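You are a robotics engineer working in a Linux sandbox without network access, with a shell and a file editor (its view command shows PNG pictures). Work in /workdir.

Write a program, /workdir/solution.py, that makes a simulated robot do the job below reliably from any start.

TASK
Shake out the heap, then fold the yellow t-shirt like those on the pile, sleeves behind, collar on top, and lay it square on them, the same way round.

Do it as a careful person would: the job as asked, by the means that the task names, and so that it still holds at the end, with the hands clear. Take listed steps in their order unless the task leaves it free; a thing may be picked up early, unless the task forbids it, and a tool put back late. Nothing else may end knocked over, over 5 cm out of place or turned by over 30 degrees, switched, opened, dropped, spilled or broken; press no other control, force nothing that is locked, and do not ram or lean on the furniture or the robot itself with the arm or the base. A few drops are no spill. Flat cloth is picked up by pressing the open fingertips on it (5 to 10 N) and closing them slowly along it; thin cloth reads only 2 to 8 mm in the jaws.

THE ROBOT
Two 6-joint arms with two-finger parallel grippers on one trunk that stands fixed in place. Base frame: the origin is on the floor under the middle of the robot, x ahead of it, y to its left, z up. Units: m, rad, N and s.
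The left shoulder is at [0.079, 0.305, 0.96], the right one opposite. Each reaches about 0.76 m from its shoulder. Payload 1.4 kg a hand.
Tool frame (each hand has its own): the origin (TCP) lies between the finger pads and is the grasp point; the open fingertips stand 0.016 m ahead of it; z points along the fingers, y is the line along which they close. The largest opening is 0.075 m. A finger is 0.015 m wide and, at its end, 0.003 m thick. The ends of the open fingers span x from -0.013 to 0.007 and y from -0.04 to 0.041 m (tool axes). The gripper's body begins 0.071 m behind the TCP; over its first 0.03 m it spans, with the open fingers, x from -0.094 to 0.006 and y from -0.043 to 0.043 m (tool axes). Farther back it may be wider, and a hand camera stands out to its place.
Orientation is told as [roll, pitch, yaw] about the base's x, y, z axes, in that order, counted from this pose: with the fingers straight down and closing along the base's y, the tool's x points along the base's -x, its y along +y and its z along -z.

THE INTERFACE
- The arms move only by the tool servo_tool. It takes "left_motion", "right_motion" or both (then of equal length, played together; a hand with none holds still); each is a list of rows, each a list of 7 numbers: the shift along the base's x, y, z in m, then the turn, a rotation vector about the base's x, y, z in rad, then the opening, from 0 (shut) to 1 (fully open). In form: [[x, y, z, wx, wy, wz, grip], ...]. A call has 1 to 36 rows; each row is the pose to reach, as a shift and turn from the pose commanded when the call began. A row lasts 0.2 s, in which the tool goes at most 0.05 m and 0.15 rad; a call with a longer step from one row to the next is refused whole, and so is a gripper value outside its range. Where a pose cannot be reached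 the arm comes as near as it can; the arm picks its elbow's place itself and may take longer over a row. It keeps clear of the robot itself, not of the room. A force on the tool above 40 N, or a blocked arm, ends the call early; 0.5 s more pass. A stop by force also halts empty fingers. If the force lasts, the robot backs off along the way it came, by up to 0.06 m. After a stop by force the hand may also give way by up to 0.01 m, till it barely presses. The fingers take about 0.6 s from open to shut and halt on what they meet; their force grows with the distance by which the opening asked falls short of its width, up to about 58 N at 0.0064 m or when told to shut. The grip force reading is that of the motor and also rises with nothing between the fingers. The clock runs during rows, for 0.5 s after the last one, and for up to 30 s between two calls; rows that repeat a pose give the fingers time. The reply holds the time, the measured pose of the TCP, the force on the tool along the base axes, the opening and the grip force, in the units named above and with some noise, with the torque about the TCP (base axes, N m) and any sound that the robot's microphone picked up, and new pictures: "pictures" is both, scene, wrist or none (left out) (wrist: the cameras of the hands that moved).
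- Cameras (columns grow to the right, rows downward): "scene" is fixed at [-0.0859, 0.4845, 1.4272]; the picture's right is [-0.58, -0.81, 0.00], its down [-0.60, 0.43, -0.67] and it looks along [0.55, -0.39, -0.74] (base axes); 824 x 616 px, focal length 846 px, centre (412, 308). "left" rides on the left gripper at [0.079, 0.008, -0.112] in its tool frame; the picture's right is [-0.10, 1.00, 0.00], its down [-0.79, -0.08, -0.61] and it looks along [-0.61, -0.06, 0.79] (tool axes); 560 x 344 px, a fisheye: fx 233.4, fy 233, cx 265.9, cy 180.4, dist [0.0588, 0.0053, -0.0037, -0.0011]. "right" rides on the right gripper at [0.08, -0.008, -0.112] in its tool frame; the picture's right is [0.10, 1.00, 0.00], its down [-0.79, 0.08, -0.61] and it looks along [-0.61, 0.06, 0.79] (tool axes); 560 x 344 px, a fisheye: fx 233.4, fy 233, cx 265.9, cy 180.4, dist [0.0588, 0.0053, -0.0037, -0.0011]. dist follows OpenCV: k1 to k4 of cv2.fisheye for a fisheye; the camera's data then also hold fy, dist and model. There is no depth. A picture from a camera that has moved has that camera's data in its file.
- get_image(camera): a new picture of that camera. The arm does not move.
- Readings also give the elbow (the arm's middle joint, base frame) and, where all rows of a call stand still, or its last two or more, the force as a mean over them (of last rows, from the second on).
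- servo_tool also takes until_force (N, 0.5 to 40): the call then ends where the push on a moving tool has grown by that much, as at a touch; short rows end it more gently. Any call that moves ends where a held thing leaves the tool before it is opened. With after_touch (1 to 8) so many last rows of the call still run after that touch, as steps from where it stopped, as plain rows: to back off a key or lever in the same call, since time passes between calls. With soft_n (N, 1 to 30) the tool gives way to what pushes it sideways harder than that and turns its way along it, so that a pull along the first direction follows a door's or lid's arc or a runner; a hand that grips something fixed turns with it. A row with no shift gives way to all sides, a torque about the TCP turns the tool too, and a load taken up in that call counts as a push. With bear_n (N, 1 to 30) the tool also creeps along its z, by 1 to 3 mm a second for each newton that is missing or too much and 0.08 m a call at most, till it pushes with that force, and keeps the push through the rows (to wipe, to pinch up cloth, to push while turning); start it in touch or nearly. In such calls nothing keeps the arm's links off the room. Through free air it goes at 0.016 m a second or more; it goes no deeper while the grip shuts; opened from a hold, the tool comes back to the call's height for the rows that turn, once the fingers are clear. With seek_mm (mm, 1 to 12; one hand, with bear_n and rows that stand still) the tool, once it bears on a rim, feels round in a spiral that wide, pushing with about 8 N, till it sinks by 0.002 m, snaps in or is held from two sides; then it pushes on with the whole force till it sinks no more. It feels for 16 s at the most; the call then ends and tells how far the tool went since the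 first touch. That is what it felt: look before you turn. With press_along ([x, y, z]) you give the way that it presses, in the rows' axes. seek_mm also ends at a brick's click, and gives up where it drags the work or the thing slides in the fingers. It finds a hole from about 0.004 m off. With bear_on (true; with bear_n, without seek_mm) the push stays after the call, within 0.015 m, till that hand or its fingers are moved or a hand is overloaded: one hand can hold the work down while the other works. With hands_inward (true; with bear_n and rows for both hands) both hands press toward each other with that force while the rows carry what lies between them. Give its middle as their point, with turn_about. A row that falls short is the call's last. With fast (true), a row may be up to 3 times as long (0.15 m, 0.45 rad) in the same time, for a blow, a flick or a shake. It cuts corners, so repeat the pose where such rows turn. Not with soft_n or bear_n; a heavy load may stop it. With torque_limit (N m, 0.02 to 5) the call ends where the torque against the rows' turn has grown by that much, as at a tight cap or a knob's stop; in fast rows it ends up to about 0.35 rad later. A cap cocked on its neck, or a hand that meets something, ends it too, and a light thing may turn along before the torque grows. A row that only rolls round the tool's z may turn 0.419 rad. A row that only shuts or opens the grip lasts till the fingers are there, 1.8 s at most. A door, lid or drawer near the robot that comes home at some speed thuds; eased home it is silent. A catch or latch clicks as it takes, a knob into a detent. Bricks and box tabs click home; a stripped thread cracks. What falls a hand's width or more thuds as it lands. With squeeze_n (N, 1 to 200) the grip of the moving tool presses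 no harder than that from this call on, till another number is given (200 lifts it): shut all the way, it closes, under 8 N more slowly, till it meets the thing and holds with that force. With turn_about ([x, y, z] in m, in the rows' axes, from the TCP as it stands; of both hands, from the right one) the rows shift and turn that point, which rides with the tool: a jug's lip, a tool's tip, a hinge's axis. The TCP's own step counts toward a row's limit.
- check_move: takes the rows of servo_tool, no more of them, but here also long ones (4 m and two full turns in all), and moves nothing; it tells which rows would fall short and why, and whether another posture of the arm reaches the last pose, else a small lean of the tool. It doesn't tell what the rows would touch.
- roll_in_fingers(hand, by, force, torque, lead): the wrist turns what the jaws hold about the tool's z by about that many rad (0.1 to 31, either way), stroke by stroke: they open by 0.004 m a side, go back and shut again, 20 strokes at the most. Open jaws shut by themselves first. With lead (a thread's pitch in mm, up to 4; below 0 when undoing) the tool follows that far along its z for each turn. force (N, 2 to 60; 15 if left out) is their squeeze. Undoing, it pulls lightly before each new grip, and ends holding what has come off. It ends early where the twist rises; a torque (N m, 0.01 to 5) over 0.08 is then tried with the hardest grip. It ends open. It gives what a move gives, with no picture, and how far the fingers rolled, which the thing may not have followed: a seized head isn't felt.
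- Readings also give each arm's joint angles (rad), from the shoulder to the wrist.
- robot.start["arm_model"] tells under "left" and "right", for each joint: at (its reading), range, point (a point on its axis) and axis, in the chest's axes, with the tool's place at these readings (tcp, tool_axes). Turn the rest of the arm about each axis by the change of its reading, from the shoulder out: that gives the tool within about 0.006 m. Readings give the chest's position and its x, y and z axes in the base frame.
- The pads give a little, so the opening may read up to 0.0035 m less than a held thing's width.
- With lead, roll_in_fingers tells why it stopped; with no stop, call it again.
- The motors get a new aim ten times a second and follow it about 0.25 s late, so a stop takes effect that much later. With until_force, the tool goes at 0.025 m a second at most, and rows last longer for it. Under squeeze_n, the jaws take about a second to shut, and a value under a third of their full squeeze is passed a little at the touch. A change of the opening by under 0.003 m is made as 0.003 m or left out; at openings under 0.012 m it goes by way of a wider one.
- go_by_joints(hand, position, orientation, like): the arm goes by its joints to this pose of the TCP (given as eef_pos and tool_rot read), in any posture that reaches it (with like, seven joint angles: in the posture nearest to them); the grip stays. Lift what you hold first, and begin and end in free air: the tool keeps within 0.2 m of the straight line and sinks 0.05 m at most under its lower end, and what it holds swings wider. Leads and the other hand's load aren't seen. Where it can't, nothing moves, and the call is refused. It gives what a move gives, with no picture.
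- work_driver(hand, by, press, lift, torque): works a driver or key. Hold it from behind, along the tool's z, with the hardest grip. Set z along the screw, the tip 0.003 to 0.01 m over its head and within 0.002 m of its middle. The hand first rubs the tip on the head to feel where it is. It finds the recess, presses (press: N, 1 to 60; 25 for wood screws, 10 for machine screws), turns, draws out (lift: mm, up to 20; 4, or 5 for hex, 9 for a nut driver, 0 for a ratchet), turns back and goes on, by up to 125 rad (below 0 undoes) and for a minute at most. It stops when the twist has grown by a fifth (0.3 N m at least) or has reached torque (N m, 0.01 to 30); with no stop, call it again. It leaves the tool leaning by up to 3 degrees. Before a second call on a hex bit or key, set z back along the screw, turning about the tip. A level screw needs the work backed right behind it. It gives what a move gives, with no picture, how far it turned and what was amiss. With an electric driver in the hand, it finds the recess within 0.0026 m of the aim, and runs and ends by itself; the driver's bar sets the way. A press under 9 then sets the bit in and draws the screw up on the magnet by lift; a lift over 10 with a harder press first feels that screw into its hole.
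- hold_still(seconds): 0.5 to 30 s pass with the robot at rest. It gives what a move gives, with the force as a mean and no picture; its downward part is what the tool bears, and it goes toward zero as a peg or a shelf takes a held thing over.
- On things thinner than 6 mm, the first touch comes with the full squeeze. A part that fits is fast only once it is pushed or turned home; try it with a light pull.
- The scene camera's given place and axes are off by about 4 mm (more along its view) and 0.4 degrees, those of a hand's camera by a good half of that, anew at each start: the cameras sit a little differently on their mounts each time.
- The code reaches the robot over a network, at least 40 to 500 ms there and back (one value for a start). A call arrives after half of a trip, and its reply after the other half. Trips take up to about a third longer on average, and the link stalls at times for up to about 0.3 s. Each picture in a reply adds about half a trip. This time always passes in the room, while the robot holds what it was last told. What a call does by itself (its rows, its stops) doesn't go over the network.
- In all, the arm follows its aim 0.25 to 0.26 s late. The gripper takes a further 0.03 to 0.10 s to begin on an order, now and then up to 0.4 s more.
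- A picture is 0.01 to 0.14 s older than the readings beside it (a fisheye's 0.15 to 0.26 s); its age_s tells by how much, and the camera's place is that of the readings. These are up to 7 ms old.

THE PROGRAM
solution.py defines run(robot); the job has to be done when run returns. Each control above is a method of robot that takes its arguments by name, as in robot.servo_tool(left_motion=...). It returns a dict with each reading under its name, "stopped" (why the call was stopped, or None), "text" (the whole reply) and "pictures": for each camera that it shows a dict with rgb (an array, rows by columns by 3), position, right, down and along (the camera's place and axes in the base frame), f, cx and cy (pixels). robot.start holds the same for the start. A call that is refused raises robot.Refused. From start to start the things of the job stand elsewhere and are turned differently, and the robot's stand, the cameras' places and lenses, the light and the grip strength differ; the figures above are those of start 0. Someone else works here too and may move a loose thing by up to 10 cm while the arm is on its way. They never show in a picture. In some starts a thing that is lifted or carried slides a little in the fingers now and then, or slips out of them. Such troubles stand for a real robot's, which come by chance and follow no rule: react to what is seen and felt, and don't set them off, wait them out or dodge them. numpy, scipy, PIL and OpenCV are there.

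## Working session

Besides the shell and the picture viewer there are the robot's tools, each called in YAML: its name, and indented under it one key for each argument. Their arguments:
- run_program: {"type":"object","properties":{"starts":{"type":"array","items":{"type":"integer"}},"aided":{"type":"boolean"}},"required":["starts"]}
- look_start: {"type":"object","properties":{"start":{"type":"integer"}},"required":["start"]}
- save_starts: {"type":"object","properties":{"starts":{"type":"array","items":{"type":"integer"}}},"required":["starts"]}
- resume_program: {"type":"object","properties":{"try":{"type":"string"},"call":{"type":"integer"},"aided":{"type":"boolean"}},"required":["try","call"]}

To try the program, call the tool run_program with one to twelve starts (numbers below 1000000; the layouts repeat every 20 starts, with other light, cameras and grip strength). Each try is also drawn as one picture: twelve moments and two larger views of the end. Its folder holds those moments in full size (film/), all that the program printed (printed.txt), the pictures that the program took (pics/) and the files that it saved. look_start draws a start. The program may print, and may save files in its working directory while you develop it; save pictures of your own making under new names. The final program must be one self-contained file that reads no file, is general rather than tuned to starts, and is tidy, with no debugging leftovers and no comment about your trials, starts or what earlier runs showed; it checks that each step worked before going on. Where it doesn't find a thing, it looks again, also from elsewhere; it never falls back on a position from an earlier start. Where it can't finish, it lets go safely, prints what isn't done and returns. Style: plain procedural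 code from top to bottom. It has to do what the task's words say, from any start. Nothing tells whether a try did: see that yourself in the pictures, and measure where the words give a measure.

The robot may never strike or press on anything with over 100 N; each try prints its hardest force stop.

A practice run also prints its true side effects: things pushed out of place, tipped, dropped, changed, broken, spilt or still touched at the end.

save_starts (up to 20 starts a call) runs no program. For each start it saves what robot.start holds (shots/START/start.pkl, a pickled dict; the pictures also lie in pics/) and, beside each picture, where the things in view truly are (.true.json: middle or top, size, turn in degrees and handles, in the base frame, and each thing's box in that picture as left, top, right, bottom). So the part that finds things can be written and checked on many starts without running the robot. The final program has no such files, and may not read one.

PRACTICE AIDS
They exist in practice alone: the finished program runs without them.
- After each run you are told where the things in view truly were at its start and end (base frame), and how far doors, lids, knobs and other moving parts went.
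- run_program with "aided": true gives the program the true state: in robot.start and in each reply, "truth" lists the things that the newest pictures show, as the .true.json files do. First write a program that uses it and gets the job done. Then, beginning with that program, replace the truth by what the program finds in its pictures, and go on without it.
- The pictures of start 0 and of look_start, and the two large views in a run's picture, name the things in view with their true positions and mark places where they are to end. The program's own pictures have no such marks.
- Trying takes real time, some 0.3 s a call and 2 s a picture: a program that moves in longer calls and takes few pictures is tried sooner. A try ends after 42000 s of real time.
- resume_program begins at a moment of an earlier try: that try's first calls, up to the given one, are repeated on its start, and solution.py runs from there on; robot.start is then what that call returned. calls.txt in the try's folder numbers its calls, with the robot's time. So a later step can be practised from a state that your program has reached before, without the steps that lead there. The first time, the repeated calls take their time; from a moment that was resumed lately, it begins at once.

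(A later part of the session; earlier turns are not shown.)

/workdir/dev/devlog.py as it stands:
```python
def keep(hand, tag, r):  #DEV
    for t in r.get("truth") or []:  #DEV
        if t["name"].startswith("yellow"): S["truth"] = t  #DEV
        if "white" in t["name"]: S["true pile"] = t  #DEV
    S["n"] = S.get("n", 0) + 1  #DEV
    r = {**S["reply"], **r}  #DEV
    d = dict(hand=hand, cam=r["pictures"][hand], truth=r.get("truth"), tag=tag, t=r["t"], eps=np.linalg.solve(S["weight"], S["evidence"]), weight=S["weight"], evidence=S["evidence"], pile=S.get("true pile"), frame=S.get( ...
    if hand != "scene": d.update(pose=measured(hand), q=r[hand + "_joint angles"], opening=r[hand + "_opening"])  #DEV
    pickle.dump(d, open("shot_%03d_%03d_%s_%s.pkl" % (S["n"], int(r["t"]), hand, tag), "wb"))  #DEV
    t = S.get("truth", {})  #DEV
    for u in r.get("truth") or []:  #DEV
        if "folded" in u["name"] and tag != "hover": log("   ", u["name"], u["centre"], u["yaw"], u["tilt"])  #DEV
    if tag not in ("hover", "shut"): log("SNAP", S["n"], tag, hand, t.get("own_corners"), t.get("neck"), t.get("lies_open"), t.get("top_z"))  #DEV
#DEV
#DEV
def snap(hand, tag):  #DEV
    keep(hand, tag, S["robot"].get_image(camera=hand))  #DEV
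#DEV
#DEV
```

```bash
cd /workdir; wc -l dev/m1.py dev/m2.py dev/devlog.py dev/m3.py dev/m4.py; cat dev/mk.sh; cat dev/m1.py
```

```text
  387 dev/m1.py
  276 dev/m2.py
   19 dev/devlog.py
  181 dev/m3.py
  541 dev/m4.py
 1404 total
#!/bin/bash
cd /workdir/dev; f=""; for n in m1 m2 devlog m3 m4 "$@"; do f="$f $n.py"; done; cat $f > ../solution.py
"""Shakes out the yellow t-shirt, folds it and lays it on the pile.

The shirt is lifted, shaken and laid out until it lies flat on its front. Both sides are folded
onto its back and the hem onto the shoulders. It is then turned over, turned round and lifted
onto the pile.
"""
import itertools
import math
import pickle  #DEV
import time  #DEV

import cv2
import numpy as np
from scipy.ndimage import gaussian_filter1d, maximum_filter1d
from scipy.optimize import least_squares
from scipy.spatial.transform import Rotation
np.set_printoptions(precision=3, suppress=True, linewidth=200)  #DEV

# The robot
HANDS = ("left", "right")
BASE = {"left": np.array([0.06, 0.3, 0.96]), "right": np.array([0.06, -0.3, 0.96])}
LOW = np.array([-2.5, -1.5, 0.06, -1.51, -1.5, -2.03])
HIGH = np.array([2.5, 2.03, 3.03, 1.51, 1.5, 2.03])
UP = np.array([0.0, 0.0, 1.0])
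DOWN = np.diag([-1.0, 1.0, -1.0])
TOOL = np.array([0.044, 0.0, 0.1663])
WIDEST = 0.075
BEAM = (np.array([-0.166, -0.435, 0.8]), np.array([0.166, 0.435, 0.86]))
SHELL = np.array([[x, side * y, z, radius] for side in (1, -1) for x, y, z, radius in (
    (0.005, 0.02, 0.01, 0.002), (0.004, 0.03, -0.043, 0.005), (-0.039, 0.018, -0.034, 0.015), (0.091, 0, -0.119, 0.01),
    (-0.004, 0.035, -0.065, 0.01), (-0.076, 0.025, -0.067, 0.023), (-0.049, 0, -0.144, 0.026))])
TIPS = np.array([[0.007, 0, 0.016], [-0.013, 0, 0.016]])
HULL = np.array([[x, y, -0.071] for x in (-0.094, 0.006) for y in (-0.055, 0, 0.055)]
                + [[x, y, -0.035] for x in (-0.045, 0.007) for y in (-0.05, 0, 0.05)]
                + [[x, y, z] for x in (0.062, 0.1) for y in (-0.022, 0.022) for z in (-0.095, -0.13)])
FINGER = np.array([[0.008, -0.001, 0.018], [0.008, 0.005, 0.018], [-0.014, -0.001, 0.018], [-0.014, 0.005, 0.018],
                   [0.008, -0.001, -0.065], [0.008, 0.03, -0.045], [0.008, 0.03, -0.065], [-0.07, -0.001, -0.05],
                   [-0.07, 0.03, -0.05]])
PALM = np.array([[x, y, z] for x in (0.008, -0.02, -0.09) for y in (-0.046, 0.046) for z in (-0.06, -0.085)])
LOOKOUT = np.array([-0.12, -0.04, 1.02, 1.38, -0.07, -1.88])
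CLOSING = ((0.5, 0.25), (0.75, 0.5), (0.9, 0.75), (1, 1), (1, 1))
LEANS = sorted(itertools.product(np.arange(-2, 2, 0.08), repeat=2), key=np.linalg.norm)[:1400]

# The table and the shirts
TABLE_Z = 0.74
WALL = (np.array([0.7071, -0.7071]), 0.575)
PILE_Z = 0.782
SHIRT_WIDTH, SHIRT_LENGTH = 0.31, 0.425
FOLDED_WIDTH, FOLDED_LENGTH = 0.189, 0.229
PILE_EDGES = np.array([0.0925, 0.0925, 0.115, 0.108])
PRINT_OFFSET = 0.035
HEM_PLACE, TIPS_PLACE = np.array([0.276, 0.296]), np.array([0.6, 0.21])
RUNWAY = (np.array([0.245, 0.25]), np.array([0.946, -0.324]))
LAUNCH = (np.array([0.35, 0.46]), np.array([1.0, 0.0]))
BLADE_LEAN, BLADE_OFFSET = 0.56, 0.028

# The map of the table as seen from above
CELL = 0.002
CORNER = np.array([-0.25, -0.25])
GRID = np.stack(np.meshgrid(np.arange(-0.25, 0.95, CELL), np.arange(-0.25, 1.1, CELL)), -1)

TIME_LIMIT = 520

S = {}


class Trouble(Exception):
    """A step did not work."""


def log(*a):  #DEV
    with open("log.txt", "a") as f:  #DEV
        print(*a, file=f)  #DEV
#DEV
#DEV
# ---------------------------------------------------------------- geometry

def rot(v):
    return cv2.Rodrigues(np.asarray(v, float))[0]


def rotvec(R):
    return Rotation.from_matrix(R).as_rotvec()


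def norm(v):
    return np.linalg.norm(v, axis=-1)


def unit(v):
    return np.asarray(v, float) / (norm(v) + 1e-12)


def wrap(a):
    return (a + np.pi) % (2 * np.pi) - np.pi


def at(xy, z):
    return np.array([xy[0], xy[1], z])


def heading(a):
    return np.stack([np.cos(a), np.sin(a)], -1)


def bearing(v):
    return math.atan2(v[1], v[0])


def left_of(v):
    return np.stack([-v[..., 1], v[..., 0]], -1)


def local(points, frame):
    """A frame is an origin and a direction; gives how far the points lie to its left and along it."""
    return (points - frame[0]) @ np.array([left_of(frame[1]), frame[1]]).T


def world(points, frame):
    return frame[0] + np.asarray(points) @ np.array([left_of(frame[1]), frame[1]])


def off_pile(points, pile):
    """How far the points lie outside of the pile's edges."""
    return norm(np.maximum(np.abs(local(points, pile)) - [FOLDED_WIDTH / 2, FOLDED_LENGTH / 2], 0))


def ground(xy):
    return PILE_Z + 0.012 if S["pile"] and off_pile(xy, S["pile"]) < 0.01 else TABLE_Z


# ---------------------------------------------------------------- the arms

def forward(hand, q):
    out = at(heading(q[0]), 0)
    a = q[1] + q[2] + q[3]
    upper, fore, last, across = (math.sin(b) * out + math.cos(b) * UP
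                                 for b in (q[1], q[1] + q[2] - 0.24, a, a + np.pi / 2))
    wrist = BASE[hand] + 0.02 * out + 0.264 * upper + 0.2522 * fore + 0.074 * last
    R = np.column_stack([across, np.cross(UP, out), last]) @ rot([-q[4], 0, 0]) @ rot([0, 0, q[5]])
    return wrist + R @ TOOL, R


def inverse(hand, p, R):
    """The joint angles for a pose, whatever their ranges."""
    w = p - R @ TOOL - BASE[hand]
    az = bearing(w)
    out, side = at(heading(az), 0), at(heading(az + np.pi / 2), 0)
    a = math.atan2(R[:, 2] @ out, R[2, 2])
    if a < -0.6:
        a += 2 * np.pi
    across = math.cos(a) * out - math.sin(a) * UP
    r, h = w @ out - 0.02 - 0.074 * math.sin(a), w[2] - 0.074 * math.cos(a)
    c = min(1, max(-1, (r * r + h * h - 0.264 ** 2 - 0.2522 ** 2) / (2 * 0.264 * 0.2522)))
    bend = math.acos(c)
    first = math.atan2(r, h) - math.atan2(0.2522 * math.sin(bend), 0.264 + 0.2522 * c)
    return np.array([az, first, bend + 0.24, a - first - bend - 0.24, math.asin(min(1, max(-1, R[:, 2] @ side))),
                     math.atan2(-(across @ R[:, 1]), across @ R[:, 0])])


def azimuth(hand, p):
    return bearing(p[:2] - BASE[hand][:2])


def posed(yaw, lean):
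    """The tool turned by yaw, its fingers leaning toward the level vector lean by its length."""
    return rot([lean[1], -lean[0], 0]) @ rot(yaw * UP) @ DOWN


def split(R):
    """The yaw and the lean of an orientation."""
    lean = unit(R[:2, 2]) * math.acos(np.clip(-R[2, 2], -1, 1))
    return bearing((rot([-lean[1], lean[0], 0]) @ R @ DOWN)[:, 0]), lean


def room(p, R):
    """How far the gripper stays from the beam, the shoulders and the wall."""
    x, y, z = balls = (p + SHELL[:, :3] @ R.T).T
    to_beam = norm(np.maximum(np.maximum(BEAM[0] - balls.T, balls.T - BEAM[1]), 0))
    to_shoulder = norm(np.column_stack([x, np.abs(y), np.maximum(z - 0.02, 0.96)]) - BASE["left"]) - 0.065
    return (np.min([to_beam, to_shoulder, WALL[1] - WALL[0] @ [x, y]], 0) - SHELL[:, 3]).min()


def allowed(hand, p, R, floor=TABLE_Z, slack=0.0):
    """Whether the arm reaches the pose with the gripper clear of the table, the wall and the robot."""
    q = inverse(hand, p, R)
    return (q[2] > 0.55 + 14 * slack and np.all(q > LOW + slack) and np.all(q < HIGH - slack)
            and p[2] + (HULL @ R[2]).min() > floor + 0.012 and room(p, R) > 0.008 + 0.4 * slack)


def clearance(poses):
    """About how much room is left between the two arms."""
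    parts = []
    for hand, (p, R) in poses.items():
        q = inverse(hand, p, R)
        elbow = BASE[hand] + at((0.02 + 0.264 * math.sin(q[1])) * heading(q[0]), 0.264 * math.cos(q[1]))
        joints = [BASE[hand], elbow, p - R @ TOOL, p + R @ [-0.044, 0, -0.09]]
        links = np.vstack([np.linspace(a, b, 10) for a, b in zip(joints, joints[1:])])
        parts.append((np.vstack([links, p + HULL @ R.T]), np.r_[[0.035] * len(links), [0] * len(HULL)]))
    (a, thick_a), (b, thick_b) = parts
    return (norm(a[:, None] - b) - thick_a[:, None] - thick_b).min()


def pose_at(hand, p, yaw, lean=(0, 0), slack=0.01):
    """A pose at p, or else just above it, with the yaw and the lean nearest to those wished."""
    az = azimuth(hand, p)
    yaw = az + np.clip(wrap(yaw - az), -1.8, 1.8)
    for rise in np.arange(0, 0.1, 0.015):
        for extra in LEANS:
            R = posed(yaw, np.add(lean, extra))
            if allowed(hand, p + rise * UP, R, slack=slack):
                return p + rise * UP, R
    raise Trouble("a place is out of reach")


def turned_yaw(hand, p, turn):
    """The yaw at p for a hand that turns by so much on its way there, as far as its wrist allows."""
    here, R = measured(hand)
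    roll = wrap(split(R)[0] - azimuth(hand, here)) + turn + azimuth(hand, here) - azimuth(hand, p)
    return azimuth(hand, p) + np.clip(roll, -1.8, 1.8)


def lifted(hand, pose, rise):
    return pose_at(hand, pose[0] + rise * UP, *split(pose[1]))


def stance(hand, edge, way, bite, lean=(0, 0), roll=0.0, dip=0.09):
    """How to stand on the cloth with one fingertip bite inside its edge and the other one outside; or None.

    Gives place, orientation, closing direction and opening. The outer finger dips a little lower, so that
    it scoops the cloth toward the inner one. Where the edge is too far away the bite goes deeper.
    """
    best = None
    for depth in bite + np.array([0, 0.012, 0.025, 0.04]):
        spot, opening = edge + depth * way, min(depth + 0.018, WIDEST)
        az = azimuth(hand, spot)
        for off, flip in itertools.product(sorted(np.arange(-1.4, 1.41, 0.1), key=abs), (0, np.pi)):
            axis = heading(bearing(way) + off)
            yaw = az + wrap(bearing(axis) + np.pi / 2 + flip - az)
            wish = heading(yaw) @ lean
            for tilt in sorted(np.arange(-0.77, 0.78, 0.07), key=lambda t: abs(t - wish)):
                cost = (abs(off) + 0.6 * abs(tilt - wish) + 3 * max(abs(tilt) - 0.57, 0) + 0.15 * abs(yaw - az - roll)
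                        + 25 * (depth - bite) + 600 * (depth - bite) ** 2)
                if best and cost >= best[0]:
                    continue
                R = rot(dip * np.cross(at(axis, 0), UP)) @ posed(yaw, tilt * heading(yaw))
                tips = TIPS @ R.T
                lowest = np.average(tips, 0, np.exp(-(tips[:, 2] - tips[:, 2].min()) / 0.004))
                p = at(spot - opening / 2 * axis - lowest[:2], ground(spot) - tips[:, 2].min())
                if (allowed(hand, p, R, slack=0.02) and allowed(hand, p + 0.04 * UP, R)
                        and allowed(hand, p + at(opening / 2 * axis, -0.015), R, floor=0, slack=0.01)):
                    best = (cost, p, R, axis, opening)
                    break
    return best and best[1:]


def measured(hand):
    reply = S["reply"]
    return np.array(reply[hand + "_eef_pos"]), Rotation.from_euler("xyz", reply[hand + "_tool_rot"]).as_matrix() @ DOWN


def fingertips(hand):
    p, R = measured(hand)
    return p + 0.016 * R[:, 2]


def holds(hand, least=0.0005):
    return S["grip"][hand] == 0 and least < S["reply"][hand + "_opening"] < 0.035


def play(paths, rest=0, pressing=False, **options):
    """paths: hand -> rows of place, orientation and grip. So many rows of rest follow.

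    A move counts from where the hand stands, or from its last command if it is pressing on something.
    """
    count = max(map(len, paths.values())) + rest
    paths = {h: [(*S["origin"][h], None)] + rows + rows[-1:] * (count - len(rows)) for h, rows in paths.items()}
    for i in range(0, count, 36):
        motions, goals = {}, {h: rows[i:i + 37][-1] for h, rows in paths.items()}
        for h, rows in paths.items():
            p0, R0, _ = rows[i]
            motions[h + "_motion"] = [[*map(float, p - p0), *map(float, rotvec(R @ R0.T)), float(g)]
                                      for p, R, g in rows[i + 1:i + 37]]
        t0 = time.time()  #DEV
        try:
            S["reply"] = S["robot"].servo_tool(**motions, **options)
        except S["robot"].Refused as refusal:
            raise Trouble(f"a move was refused: {refusal}")
        for h, (p, R, g) in goals.items():  #DEV
            r, m = S["reply"], measured(h)  #DEV
            log("  t=%.1f (%.0fs)" % (r["t"], time.time() - t0), h, "to", p, "y%.1f" % split(R)[0], np.round(split(R)[1], 1), "err", m[0] - p, rotvec(m[1] @ R.T), "F", r[h + "_force"], "open", r[h + "_opening"], r["stopped"] or "", [v for k, v in r.items() if k.startswith(h + " hand")] or "", r.get("sound", ""))  #DEV
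        for h, (p, R, grip) in goals.items():
            S["grip"][h], S["origin"][h] = grip, measured(h)
        if S["reply"]["stopped"]:
            raise Trouble(f"a move was stopped: {S['reply']['stopped']}")
        if any(norm(measured(h)[0] - p) > 0.045 or norm(rotvec(measured(h)[1] @ R.T)) > 0.3 for h, (p, R, _) in goals.items()):
            raise Trouble("an arm fell short of its goal")
        if pressing:
            S["origin"].update({h: goal[:2] for h, goal in goals.items()})


def line(a, b, grip, step=0.04, least=1):
    turn = rotvec(b[1] @ a[1].T)
    n = max(least, math.ceil(norm(b[0] - a[0]) / step), math.ceil(norm(turn) / 0.13))
    return [(a[0] + (b[0] - a[0]) * k / n, rot(turn * k / n) @ a[1], grip) for k in range(1, n + 1)]


def into_rows(paths, grip, step):
    """Cuts finely drawn paths of equal length into the rows of a move."""
    costs = [[max(norm(b[0] - a[0]) / step, norm(rotvec(b[1] @ a[1].T)) / 0.14, 1e-6) for a, b in zip(path, path[1:])]
             for path in paths.values()]
    clock = np.concatenate([[0], np.cumsum(np.max(costs, 0))])
    marks = np.interp(np.linspace(0, clock[-1], math.ceil(clock[-1]) + 1)[1:], clock, np.arange(len(clock)))
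    rows = {h: [] for h in paths}
    for (h, path), mark in itertools.product(paths.items(), marks):
        i = min(int(mark), len(path) - 2)
        (p, R), (p1, R1) = path[i:i + 2]
        rows[h].append((p + (p1 - p) * (mark - i), rot(rotvec(R1 @ R.T) * (mark - i)) @ R, grip))
    return rows


def swing(hand, goal, grip):
    """Rows that take an empty hand to the goal by its joints, by a higher way if it would come near the beam."""
    ends = [S["origin"][hand], goal]
    for rise in (0, 0.06, 0.12):
        keys = [ends[0], *(lifted(hand, pose, rise) for pose in ends if rise and pose[0][2] < 0.9), goal]
        joints = [inverse(hand, *pose) for pose in keys]
        path = [forward(hand, q) for a, b in zip(joints, joints[1:]) for q in np.linspace(a, b, 25)[1:]][:-1]
        if min(room(*pose) for pose in path) > min(0.005, *(room(*pose) - 0.003 for pose in ends)):
            break
    return into_rows({hand: [ends[0]] + path + [goal]}, grip, 0.047)[hand]


def in_turns(rows):
    """Holds one of two arms back for a while, if they would come too near each other on their ways."""
    def least(paths):
        return min(clearance({h: path[min(i, len(path) - 1)][:2] for h, path in paths.items()})
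                   for i in range(max(map(len, paths.values()))))

    if len(rows) < 2:
        return rows
    options = [{**rows, h: [(*S["origin"][h], S["grip"][h])] * wait + rows[h]}
               for h, wait in (("right", 0), ("right", 8), ("left", 8), ("right", 16))]
    return max(options, key=lambda paths: round(min(least(paths), 0.07), 2))


def carry_path(hand, points, R_end, counts):
    """Poses through the points that lean outward as far as the arm needs."""
    p0, R0 = S["origin"][hand]
    (yaw0, lean0), (yaw1, lean1) = split(R0), split(R_end)
    yaw0 = azimuth(hand, p0) + wrap(yaw0 - azimuth(hand, p0))
    yaw1 = azimuth(hand, points[-1]) + wrap(yaw1 - azimuth(hand, points[-1]))
    legs = [np.linspace(a, b, n + 1)[1:] for a, b, n in zip([p0] + points, points, counts)]
    places = np.vstack([p0] + legs)
    outward = np.array([azimuth(hand, p) for p in places])
    yaws = np.clip(np.linspace(yaw0, yaw1, len(places)), outward - 1.9, outward + 1.9)
    leans = np.linspace(lean0, lean1, len(places))
    needs = [0]
    for p, yaw, lean, out in zip(places[1:], yaws[1:], leans[1:], heading(outward[1:])):
        fitting = (e + 0.03 * (e > 0) for e in np.arange(0, 2.1, 0.04) if allowed(hand, p, posed(yaw, lean + e * out)))
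        needs.append(next(fitting, needs[-1]))
    gone = np.concatenate([[0], np.cumsum(norm(np.diff(places, axis=0)))])
    path = [(p0, R0)]
    for p, yaw, lean, out, need, s in list(zip(places, yaws, leans, heading(outward), needs, gone))[1:]:
        early = min(np.max(needs - 3 * np.abs(gone - s)), 6 * s, 6 * (gone[-1] - s))
        R = posed(yaw, lean + max(early, need) * out)
        path.append((p, R if allowed(hand, p, R) else posed(yaw, lean + need * out)))
    return path


def move_held(rows, **options):
    """Plays rows with the shirt in hand, in short stretches, and checks the hold after each."""
    count = max(map(len, rows.values()))
    for part in np.array_split(range(count), math.ceil(count / 10)):
        play({h: path[max(part[0] - 1, 0):part[-1] + 1] for h, path in rows.items()}, **options)
        if not all(map(holds, rows)):
            raise Trouble("the shirt slipped out of the fingers")


def carry(plans, step=0.047):
    """plans: hand -> (places on the way, last pose). The hands pass their places together."""
    points = {h: [*via, end[0]] for h, (via, end) in plans.items()}
    legs = np.max([norm(np.diff([S["origin"][h][0]] + points[h], axis=0)) for h in plans], 0)
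    counts = np.maximum(np.ceil(legs / 0.012).astype(int), 2)
    move_held(into_rows({h: carry_path(h, points[h], end[1], counts) for h, (_, end) in plans.items()}, 0, step))
```

```bash
cd /workdir; cat dev/m2.py dev/devlog.py
```

```text
# ---------------------------------------------------------------- seeing

def cells(xy):
    return (np.asarray(xy) - CORNER) / CELL


def disc(radius):
    size = 2 * round(radius / CELL) + 1
    return cv2.getStructuringElement(cv2.MORPH_ELLIPSE, (size, size))


def grown(mask, radius):
    return cv2.dilate(mask.astype(np.uint8), disc(radius)) > 0


def sample(image, points):
    where = cells(points).astype(np.float32)
    return cv2.remap(image.astype(np.float32), where[..., 0], where[..., 1], cv2.INTER_LINEAR)


def project(cam, points, widest=1.08):
    x, y, z = np.moveaxis((points - cam["position"]) @ cam["axes"], -1, 0)
    r = np.hypot(x, y) + 1e-9
    a = np.arctan2(r, z)
    bent = np.where(a < widest, a * np.polyval([*cam["dist"][::-1], 1], a * a), 50) / r
    return np.stack([cam["cx"] + cam["f"] * bent * x, cam["cy"] + cam["fy"] * bent * y], -1)


def picture(hand, tag=""):
    """A new picture from the hand's camera, with the gripper blacked out."""
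    reply = S["robot"].get_image(camera=hand)
    keep(hand, tag, reply)  #DEV
    cam = dict(reply["pictures"][hand])
    p, R = measured(hand)
    cam.update(rgb=np.maximum(cam["rgb"], 1), position=np.array(cam["position"]), tcp=p,
               axes=np.column_stack([cam["right"], cam["down"], cam["along"]]))
    finger = FINGER + [0, S["reply"][hand + "_opening"] / 2, 0]
    for part in (finger, finger * [1, -1, 1], PALM):
        cv2.fillConvexPoly(cam["rgb"], cv2.convexHull(np.int32(project(cam, p + part @ R.T, 3))), (0, 0, 0))
    return cam


def from_above(cam, z, turn=(0, 0, 0)):
    """The picture as a map, if all lay at the height z and the hand were off by turn (camera axes)."""
    points = (np.dstack([GRID, np.full(GRID.shape[:2], z)]) - cam["tcp"]) @ rot(cam["axes"] @ turn) + cam["tcp"]
    pixels = project(cam, points).astype(np.float32)
    top = cv2.remap(cam["rgb"], pixels[..., 0], pixels[..., 1], cv2.INTER_LINEAR)
    return top * ~grown(top.max(-1) == 0, CELL)[..., None]


def colours(top):
    """Masks of the yellow cloth, the bare wood, the blue print and pale things."""
    rgb = cv2.GaussianBlur(top.astype(np.float32), (0, 0), 0.8) + 4
    red, green = np.log(rgb[..., 0] / rgb[..., 1]), np.log(rgb[..., 1] / rgb[..., 2])
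    score = green - 2 * red
    lit = (rgb.max(-1) > 28) & (top.max(-1) > 0)
    warm = lit & (red > 0.14) & (green > 0.18) & (score < 0.15)
    cast, warmth = -0.15, 0.7
    if warm.sum() > 500:
        cast, warmth = np.clip(np.median(score[warm]), -0.35, 0.05), np.median((red + green)[warm])
    sure = lit & (score > cast + 0.45) & (green > 0.6)
    margin, dimmest = 0.35, 0
    if sure.sum() > 100:
        margin, dimmest = np.clip(0.36 * (np.median(score[sure]) - cast), 0.22, 0.45), 0.36 * np.median(rgb[sure, 0])
    yellow = lit & (score > cast + margin) & (green > 0.42) & (red > -0.1) & (rgb[..., 0] > dimmest)
    blue = lit & (red < -0.2) & (green < 0.25) & (rgb[..., 1] > 50)
    pale = lit & ~blue & (red + green < warmth - 0.33) & (rgb[..., 1] > 70)
    return dict(yellow=yellow, blue=blue, pale=pale, wood=lit & ~yellow & ~pale & (red > 0.14) & (green > 0.18))


def largest(mask):
    """The outline of the mask's largest patch, and the patch with its holes filled."""
    mask = cv2.morphologyEx(mask.astype(np.uint8), cv2.MORPH_OPEN, disc(0.003))
    found = cv2.findContours(mask, cv2.RETR_EXTERNAL, cv2.CHAIN_APPROX_NONE)[0]
    if not found:
        return np.zeros((0, 2)), mask > 0
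    best = max(found, key=cv2.contourArea)
    return best[:, 0] * CELL + CORNER, cv2.drawContours(np.zeros_like(mask), [best], -1, 1, -1) > 0


def read_view(cams, z):
    """A map from pictures of the lookout posture, with the shirt's patch and outline."""
    turn = np.linalg.solve(S["weight"], S["evidence"])
    top = from_above(cams[0], z, turn)
    for cam in cams[1:]:
        top = np.where(top.any(-1, keepdims=True), top, from_above(cam, z, turn))
    view = dict(colours(top), cam=cams[0], z=z, turn=turn, unseen=~top.any(-1), light=top[..., :2].mean(-1))
    view["top"] = top  #DEV
    patch = largest(view["yellow"])[1]
    view["outline"], view["patch"] = largest(view["yellow"] | (view["blue"] & grown(patch, 0.02)))
    return view


def shift_of(view, cam, xy, reach):
    """How far the cloth round xy lies in a close picture from where the view has it, and how well the two agree."""
    close = colours(from_above(cam, view["z"]))
    steps = np.arange(-0.11, 0.111, CELL)
    wider = np.arange(-0.11 - reach, 0.111 + reach, CELL)
    window, area = (np.stack(np.meshgrid(s, s), -1) for s in (steps, wider))
    votes = sample(close["yellow"] | close["blue"], xy + window) - sample(close["wood"], xy + window)
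    votes *= np.exp(-0.5 * (norm(window) / 0.05) ** 2).astype(np.float32)
    fit = cv2.matchTemplate(2 * sample(view["patch"], xy + area) - 1, votes, cv2.TM_CCORR)
    shifts = window[0, 0] - area[:fit.shape[0], :fit.shape[1]]
    best = np.unravel_index(np.argmax(fit - 200 * (norm(shifts) / reach) ** 2), fit.shape)
    return shifts[best], fit[best] / (np.abs(votes).sum() + 1)


def learn(view, xy, shift, doubt):
    """Refines the estimate of how far the hand is really turned in the lookout posture."""
    cam, point = view["cam"], at(xy, view["z"])
    ray = point - cam["position"]
    moves = np.cross(cam["axes"].T, point - cam["tcp"])
    J = (moves - np.outer(moves[:, 2] / ray[2], ray))[:, :2].T
    S["weight"] = S["weight"] + J.T @ J / doubt ** 2
    S["evidence"] = S["evidence"] + J.T @ (shift + J @ view["turn"]) / doubt ** 2


def share(mask, frame, across, along):
    """The part of a rectangle in the frame that the mask covers."""
    return sample(mask, world(np.stack(np.meshgrid(np.linspace(*across, 40), np.linspace(*along, 40)), -1), frame)).mean()


def find_tips(view):
    """The corners and ends of the cloth, sharpest first: place, the way into the cloth, and bluntness."""
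    outline, kernel = view["outline"], disc(0.035).astype(np.float32)
    blunt = sample(cv2.filter2D(view["patch"].astype(np.float32), -1, kernel / kernel.sum()), outline[None])[0]
    cloth = GRID[view["patch"]]
    tips = []
    for i in np.argsort(blunt):
        near = norm(outline - outline[i]) < 0.025
        if (blunt[i] < 0.42 or not tips) and blunt[i] <= blunt[near].min() and all(norm(outline[i] - t[0]) > 0.02 for t in tips):
            tips.append((outline[i], unit(cloth[norm(cloth - outline[i]) < 0.05].mean(0) - outline[i]), blunt[i]))
    return tips


def stitches(view, frame, across):
    """How plainly a dark line of stitches runs along the edge on which the frame stands."""
    strip = world(np.stack(np.meshgrid(np.linspace(*across, 80), np.arange(-0.03, 0.08, 0.001)), -1), frame)
    edge = gaussian_filter1d((1 - sample(view["patch"], strip)[:59]).sum(0), 3).round().astype(int)
    light = np.log(5 + np.take_along_axis(sample(view["light"], strip), edge + np.arange(8, 29)[:, None], 0))
    dark = maximum_filter1d((light[:-8] + light[8:]) / 2 - light[4:-4], 3, axis=0)[1:-1]
    return np.quantile(dark, 0.2, axis=1).max()


def find_hem(view, tips, expected):
    """The frame on the middle of the hem that points into the shirt, and the hem's width; or None.

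    A doubtful hem counts if it lies at an expected place.
    """
    best, patch = (1.0, None), view["patch"]
    for (right, _, blunt_right), (left, _, blunt_left) in itertools.permutations(tips, 2):
        half = norm(left - right) / 2
        if not 0.115 < half < 0.18:
            continue
        frame = ((left + right) / 2, -left_of(unit(left - right)))
        middle = (0.03 - half, half - 0.03)
        body = share(patch, frame, middle, (0.025, 0.13)) - share(patch, frame, (-half, half), (-0.06, -0.02))
        if body < 0.85:
            continue
        straight = share(patch, frame, middle, (0.003, 0.015)) - share(patch, frame, middle, (-0.015, -0.003))
        flank = min(share(patch, frame, (s * (half - 0.035), s * (half - 0.015)), (0.02, 0.16))
                    - share(patch, frame, (s * (half + 0.015), s * (half + 0.035)), (0.02, 0.16)) for s in (1, -1))
        score = (body + 0.3 * straight + 0.4 * flank - 2.5 * abs(2 * half - SHIRT_WIDTH) - max(blunt_left, blunt_right)
                 + 11 * np.clip(stitches(view, frame, middle), 0, 0.05) + 0.4 * any(norm(frame[0] - xy) < 0.06 for xy in expected))
        if score > 0.8: log("   hem?", right, left, "score %.2f body %.2f straight %.2f flank %.2f width %.3f seam %.3f" % (score, body, straight, flank, 2 * half, stitches(view, frame, middle)))  #DEV
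        if score > best[0]:
            best = (score, (frame, 2 * half))
    return best[1]


def square_up(view, frame, sides):
    """Fits the frame to the hem and to the given sides of the shirt."""
    for window in (0.04, 0.025, 0.015):
        u, w = local(view["outline"], frame).T
        rows, gaps = [[1, 0, 0], [0, 1, 0], [0, 0, 0.5]], [0, 0, 0]
        for i in np.flatnonzero((np.abs(u) < 0.08 + 0.02 * len(sides)) & (np.abs(w) < window)):
            rows.append([0, 1, -u[i]])
            gaps.append(w[i])
        for side in sides:
            for i in np.flatnonzero((np.abs(u - side * SHIRT_WIDTH / 2) < window) & (w > 0.03) & (w < 0.21)):
                rows.append([1, 0, w[i]])
                gaps.append(u[i] - side * SHIRT_WIDTH / 2)
        across, along, turn = np.linalg.lstsq(np.array(rows), np.array(gaps), rcond=None)[0]
        frame = (world([across, along], frame), heading(bearing(frame[1]) + turn))
    return frame


def follow(before, frame, view, side):
    """Finds a frame of an earlier view again, by the part of the outline that a fold on this side leaves alone."""
    def window(margin):
        return np.stack(np.meshgrid(np.arange(-140 - margin, 141 + margin), np.arange(-135 - margin, 136 + margin)), -1) * CELL

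    centre = np.array([0, SHIRT_LENGTH / 2])
    middle = (world(centre, frame), frame[1])
    rim = grown(before["patch"], 0.02) & grown(~before["patch"], 0.02)
    votes = sample((2.0 * before["patch"] - 1) * rim, world(window(0), middle)) * (side * window(0)[..., 0] < 0.06)
    best = (0.6, None)
    for way in heading(bearing(frame[1]) + np.radians(np.arange(-15, 15.1, 1))):
        fit = cv2.matchTemplate(2 * sample(view["patch"], world(window(55), (middle[0], way))) - 1, votes, cv2.TM_CCORR)
        row, column = np.unravel_index(fit.argmax(), fit.shape)
        if fit.max() / np.abs(votes).sum() > best[0]:
            origin = world((np.array([column, row]) - 55) * CELL - centre, (middle[0], way))
            best = (fit.max() / np.abs(votes).sum(), (origin, way))
    log("FOLLOW", best)  #DEV
    if not best[1]:
        raise Trouble("the shirt has lost its shape")
    return best[1]


def outermost(view, frame, side, along):
    """The point of the outline that lies farthest out on one side, within a stretch of the frame."""
    u, w = local(view["outline"], frame).T
    inside = (w > along[0]) & (w < along[1])
    if not inside.any():
        raise Trouble("the shirt is not where it lay")
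    far = np.max(side * u[inside])
    return np.array([side * far, np.median(w[inside & (side * u > far - 0.005)])])


def ends_at(view, frame, across):
    """Where the cloth begins and ends along the frame, on a line parallel to it."""
    u, w = local(view["outline"], frame).T
    w = w[np.abs(u - across) < 0.008]
    if not len(w):
        raise Trouble("the shirt is not where it lay")
    return w.min(), w.max()


def reaches(view, frame):
    """How far a folded shirt reaches to the frame's left, right, front and back: along most of each edge, and at the most."""
    places, found = local(view["outline"], frame), []
    for (axis, half), side in itertools.product(((0, 0.09), (1, 0.07)), (1, -1)):
        out, along = side * places[:, axis], places[:, 1 - axis]
        profile = [out[np.abs(along - t) < 0.005].max(initial=0) for t in np.linspace(-half, half, 15)]
        found.append((np.median(profile), out.max()))
    return np.transpose(found)


def print_of(view, cloth):
    """The middle and the area of the blue print that lies on the given cloth."""
    count, labels, stats, middles = cv2.connectedComponentsWithStats(view["blue"].astype(np.uint8))
    for i in 1 + np.argsort(-stats[1:, cv2.CC_STAT_AREA])[:6]:
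        blob = labels == i
        if cloth[grown(blob, 0.016) & ~grown(blob, 0.008)].mean() > 0.6:
            return middles[i] * CELL + CORNER, stats[i, cv2.CC_STAT_AREA] * CELL ** 2
    return None, 0.0


def fit_folded(votes, guesses, reach):
    """The frame, near one of the guesses, of the folded shirt's rectangle that takes in the most votes."""
    steps = np.arange(-0.13 - reach, 0.13 + reach, CELL)
    window = np.stack(np.meshgrid(steps, steps), -1)
    size = tuple(2 * round(s / 2 / CELL) + 1 for s in (FOLDED_WIDTH, FOLDED_LENGTH))
    best = None
    for guess in guesses:
        score = cv2.GaussianBlur(cv2.blur(sample(votes, world(window, guess)), size), (0, 0), 3)
        score -= 0.01 * (norm(window) / reach) ** 2 + (norm(window) > reach)
        i = np.unravel_index(score.argmax(), score.shape)
        if best is None or score[i] > best[0]:
            best = (score[i], (world(window[i], guess), guess[1]))
    return best


def find_folded(view, colour, collars=np.arange(0, 6.28, 0.1)):
    """The frame on the middle of a folded shirt of that colour that points to its collar; or None."""
    spot, area = print_of(view, view[colour])
    if area < 0.001:
        return None
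    votes = (view[colour] | view["blue"]) * 1.0 - view["wood"]
    _, frame = fit_folded(votes, [(spot + PRINT_OFFSET * way, way) for way in heading(collars)], 0.02)
    ways = heading(bearing(frame[1]) + np.radians(np.arange(-6, 6.1, 0.5)))
    score, frame = fit_folded(votes, [(frame[0], way) for way in ways], 0.03)
    log("FOLDED", colour, frame, "score %.2f print" % score, local(spot, frame), area)  #DEV
    return frame if score > 0.55 else None


def keep(hand, tag, r):  #DEV
    for t in r.get("truth") or []:  #DEV
        if t["name"].startswith("yellow"): S["truth"] = t  #DEV
        if "white" in t["name"]: S["true pile"] = t  #DEV
    S["n"] = S.get("n", 0) + 1  #DEV
    r = {**S["reply"], **r}  #DEV
    d = dict(hand=hand, cam=r["pictures"][hand], truth=r.get("truth"), tag=tag, t=r["t"], eps=np.linalg.solve(S["weight"], S["evidence"]), weight=S["weight"], evidence=S["evidence"], pile=S.get("true pile"), frame=S.get("frame"))  #DEV
    if hand != "scene": d.update(pose=measured(hand), q=r[hand + "_joint angles"], opening=r[hand + "_opening"])  #DEV
    pickle.dump(d, open("shot_%03d_%03d_%s_%s.pkl" % (S["n"], int(r["t"]), hand, tag), "wb"))  #DEV
    t = S.get("truth", {})  #DEV
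    for u in r.get("truth") or []:  #DEV
        if "folded" in u["name"] and tag != "hover": log("   ", u["name"], u["centre"], u["yaw"], u["tilt"])  #DEV
    if tag not in ("hover", "shut"): log("SNAP", S["n"], tag, hand, t.get("own_corners"), t.get("neck"), t.get("lies_open"), t.get("top_z"))  #DEV
#DEV
#DEV
def snap(hand, tag):  #DEV
    keep(hand, tag, S["robot"].get_image(camera=hand))  #DEV
#DEV
#DEV
```

```bash
cd /workdir; cat dev/m3.py
```

```text
# ---------------------------------------------------------------- looking and handling

def lookout(spin):
    return {"left": swing("left", forward("left", LOOKOUT + [spin, 0, 0, 0, 0, 0]), 0.1)}


def parking():
    return {"right": swing("right", pose_at("right", np.array([0.38, -0.23, 0.98]), 0.3), 0.1)}


def look(spin, tag=""):
    """A picture from the left arm's lookout posture, turned by spin, with the right arm out of the way."""
    play({**lookout(spin), **parking()}, rest=2)
    return picture("left", tag)


def spin_for(xy):
    return float(np.clip(azimuth("left", xy) + 0.25, 0, 2.1))


def overview(tag, z=TABLE_Z + 0.004, spin=0.0):
    """A map with the whole shirt on it, from as many sides as that takes."""
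    cams = []
    for extra in (0, 0.4, -0.35, 0.9, 1.6):
        cams.append(look(min(spin + extra, 2.3), tag if not cams else "more"))
        view = read_view(cams, z)
        found = view["patch"].sum() * CELL ** 2 > 0.01
        if found and (len(cams) > 2 or not (grown(view["patch"], 0.006) & view["unseen"]).any()):
            return view
    raise Trouble("the shirt is not to be seen")


def press_and_close(stances):
    """Presses the open fingertips on the cloth with about 8 N and closes them along it, the inner one standing still."""
    rows, grips = {}, {h: opening / WIDEST for h, (*_, opening) in stances.items()}
    stiffness = {h: 1200 * max(1, 0.42 / norm(p[:2] - BASE[h][:2])) ** 2 for h, (p, *_) in stances.items()}
    for h, (p, R, _, _) in stances.items():
        depth = 0.002 + 4.8 / stiffness[h] - 0.007 * norm(R[:2, 2])
        high, near, deep = ((p + z * UP, R) for z in (0.032, 0.012, -depth))
        rows[h] = swing(h, high, grips[h]) + line(high, near, grips[h], 0.021) + line(near, deep, grips[h], 0.007)
    play(rows, pressing=True)
    for _ in range(4):
        lack = {h: 8 - S["reply"][h + "_force"][2] for h in stances}
        rows = {h: [(S["origin"][h][0] - np.clip(lack[h] / stiffness[h], -0.008, 0.006) * UP, R, grips[h])]
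                for h, (_, R, _, _) in stances.items() if not -7 < lack[h] < 3}
        if not rows:
            break
        play(rows, pressing=True)
    play({h: [(S["origin"][h][0] + at(axis, 0) * opening / 2 * slid, R, grips[h] * (1 - shut)) for slid, shut in CLOSING]
          for h, (_, R, axis, opening) in stances.items()}, pressing=True)


def inward(grasps, lean):
    """Leans of that size that point the two hands toward each other."""
    across = unit(grasps["left"][0] - grasps["right"][0])
    return {"left": -lean * across, "right": lean * across}


def pinch(view, grasps, bite=0.022, leans=None, rolls=None, doubt=0.01):
    """grasps: hand -> (a point on the cloth's edge, the way into the cloth). Gives the bite that took hold.

    Each hand corrects its aim by a close picture. One that comes up with too little looks again and bites deeper.
    """
    shifts = {h: np.zeros(2) for h in grasps}
    rolls = dict(rolls or {h: 0 for h in grasps})

    def stance_of(h, depth=bite, dip=0.09):
        edge, way = grasps[h]
        found = stance(h, edge + shifts[h], way, depth, leans[h] if leans else (0, 0), rolls[h], dip)
        if not found:
            raise Trouble("the shirt's edge is out of reach")
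        rolls[h] = wrap(split(found[1])[0] - azimuth(h, found[0]))
        return found

    rows = {}
    for h in grasps:
        *pose, _, opening = stance_of(h)
        high = lifted(h, pose, 0.09)
        rows[h] = swing(h, high, opening / WIDEST) + line(high, lifted(h, pose, 0.06), opening / WIDEST, 0.03)
        log("PINCH", h, grasps[h], split(pose[1]), "r %.3f" % norm(pose[0][:2] - BASE[h][:2]), "opening %.3f" % opening)  #DEV
    for depth, dip, enough in ((bite, 0.09, 0.00195), (bite + 0.009, 0.16, 0.0014), (bite + 0.022, 0.04, 0.0012)):
        play(in_turns(rows), rest=1)
        for h in rows:
            before = shifts[h]
            shifts[h], agreement = shift_of(view, picture(h, "hover"), grasps[h][0], 0.08)
            log("shift", h, shifts[h], "agree %.2f" % agreement)  #DEV
            if norm(shifts[h] - before) > 0.025:
                play({h: swing(h, lifted(h, stance_of(h)[:2], 0.06), S["grip"][h])}, rest=2)
                shifts[h], agreement = shift_of(view, picture(h, "hover"), grasps[h][0], 0.08)
                log("shift again", h, shifts[h], "agree %.2f" % agreement)  #DEV
            if agreement < 0.5:
                raise Trouble("the shirt is not where it lay")
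            if depth == bite:
                learn(view, grasps[h][0], shifts[h], doubt if h == "left" else 2 * doubt)
        log("eps", np.linalg.solve(S["weight"], S["evidence"]))  #DEV
        press_and_close({h: stance_of(h, depth, dip) for h in rows})
        rows = {h: line(S["origin"][h], lifted(h, measured(h), 0.07), 0.7, least=4) for h in rows if not holds(h, enough)}
        if not rows:
            return depth
        log("EMPTY", list(rows), [S["reply"][h + "_opening"] for h in rows])  #DEV
    raise Trouble("the fingers got no hold on the shirt")


def release(hands, away=(0, 0), opening=0.035, sweep=(0, 0)):
    """Opens the hands and lifts them off. With sweep, they first stroke the edge that they held down flat."""
    rows, grip = {}, opening / WIDEST
    for h in hands:
        p, R = S["origin"][h]
        rows[h] = line((p, R), (p + (0.003 + opening / 2 * abs(R[2, 1])) * UP, R), grip, least=3)
        if norm(sweep):
            p, R = pose_at(h, p + at(sweep, 0.006), *split(R))
            rows[h] += line(rows[h][-1], (p, R), grip, 0.02)
        out = pose_at(h, p - (0.025 + 0.04 * norm(R[:2, 2])) * R[:, 2] + at(away, 0), *split(R))
        rows[h] += line(rows[h][-1], out, grip, 0.02) + line(out, lifted(h, out, 0.08), grip)
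    play(rows)


def let_go():
    """Puts down what the hands still hold, well on the table, and takes them up from it."""
    for _ in range(3):
        try:
            high = [h for h in HANDS if holds(h) and fingertips(h)[2] > ground(fingertips(h)[:2]) + 0.07]
            others = [h for h in HANDS if h not in high and (S["grip"][h] == 0 or fingertips(h)[2] < TABLE_Z + 0.09)]
            if others:
                release(others)
            if len(high) == 1:
                play(parking() if high == ["left"] else lookout(1.0))
            if high:
                middle = np.mean([measured(h)[0] for h in high], 0)
                move = at([0.44, 0.28 if "left" in high else 0.15], middle[2]) - middle
                lows = {h: at(measured(h)[0] + move, TABLE_Z + 0.05) for h in high}
                carry({h: ([measured(h)[0] + move], pose_at(h, low, turned_yaw(h, low, 0))) for h, low in lows.items()})
                release(high)
            return
        except Trouble as trouble:
            print("While letting go:", trouble)
    play({h: [(*S["origin"][h], 0.5)] * 3 for h in HANDS})


def lay(tops, ends, height=0.042):
    """Lifts the shirt to the tops, shakes it there and draws it out over the table to the ends."""
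    hands = list(tops)

    def yaw_for(h, places):
        if len(hands) == 1:
            return 0.0
        now = measured("left")[0] - measured("right")[0]
        return turned_yaw(h, places[h], wrap(bearing(places["left"] - places["right"]) - bearing(now)))

    drag = np.mean([ends[h] - tops[h][:2] for h in hands], 0)
    high = {h: pose_at(h, tops[h], yaw_for(h, tops)) for h in hands}
    low = {h: pose_at(h, at(ends[h], TABLE_Z + height), yaw_for(h, ends), -0.5 * unit(drag)) for h in hands}
    carry({h: ([measured(h)[0] + 0.1 * UP], high[h]) for h in hands})
    jerk = at(0.06 * unit(drag), -0.1)
    move_held({h: [(p + k * jerk, R, 0) for k in (1, 1, 0, 0, 1, 1, 0, 0, 0)] for h, (p, R) in high.items()}, fast=True)
    snap("scene", "hang")  #DEV
    carry({h: ([at(tops[h], TABLE_Z + 0.028 + 0.9 * norm(drag))], low[h]) for h in hands})
    return unit(drag)


def both(middle, across, span):
    """Places for the two hands, span apart on a line in the direction across."""
    reach = np.zeros(len(middle))
    reach[:2] = span / 2 * heading(across)
    return {"left": middle + reach, "right": middle - reach}


def turn_over(hands, way, steps, lean, step):
    """Carries the held edge through steps of distance along way and height; the fingers end leaning back."""
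    plans = {}
    for h in hands:
        R, tip = measured(h)[1], fingertips(h)
        yaw, tilt = split(R)
        kept = tilt - (tilt @ way) * way if len(hands) > 1 else np.zeros(2)
        tips = [tip + at(gone * way, height) for gone, height in steps]
        R_end = pose_at(h, tips[-1] + 0.016 * UP, yaw, kept - lean * way)[1]
        points = [p - 0.016 * unit(R[:, 2] + (R_end - R)[:, 2] * (k + 1) / len(tips)) for k, p in enumerate(tips)]
        plans[h] = (points[:-1], pose_at(h, points[-1], yaw, split(R_end)[1]))
    carry(plans, step)
```

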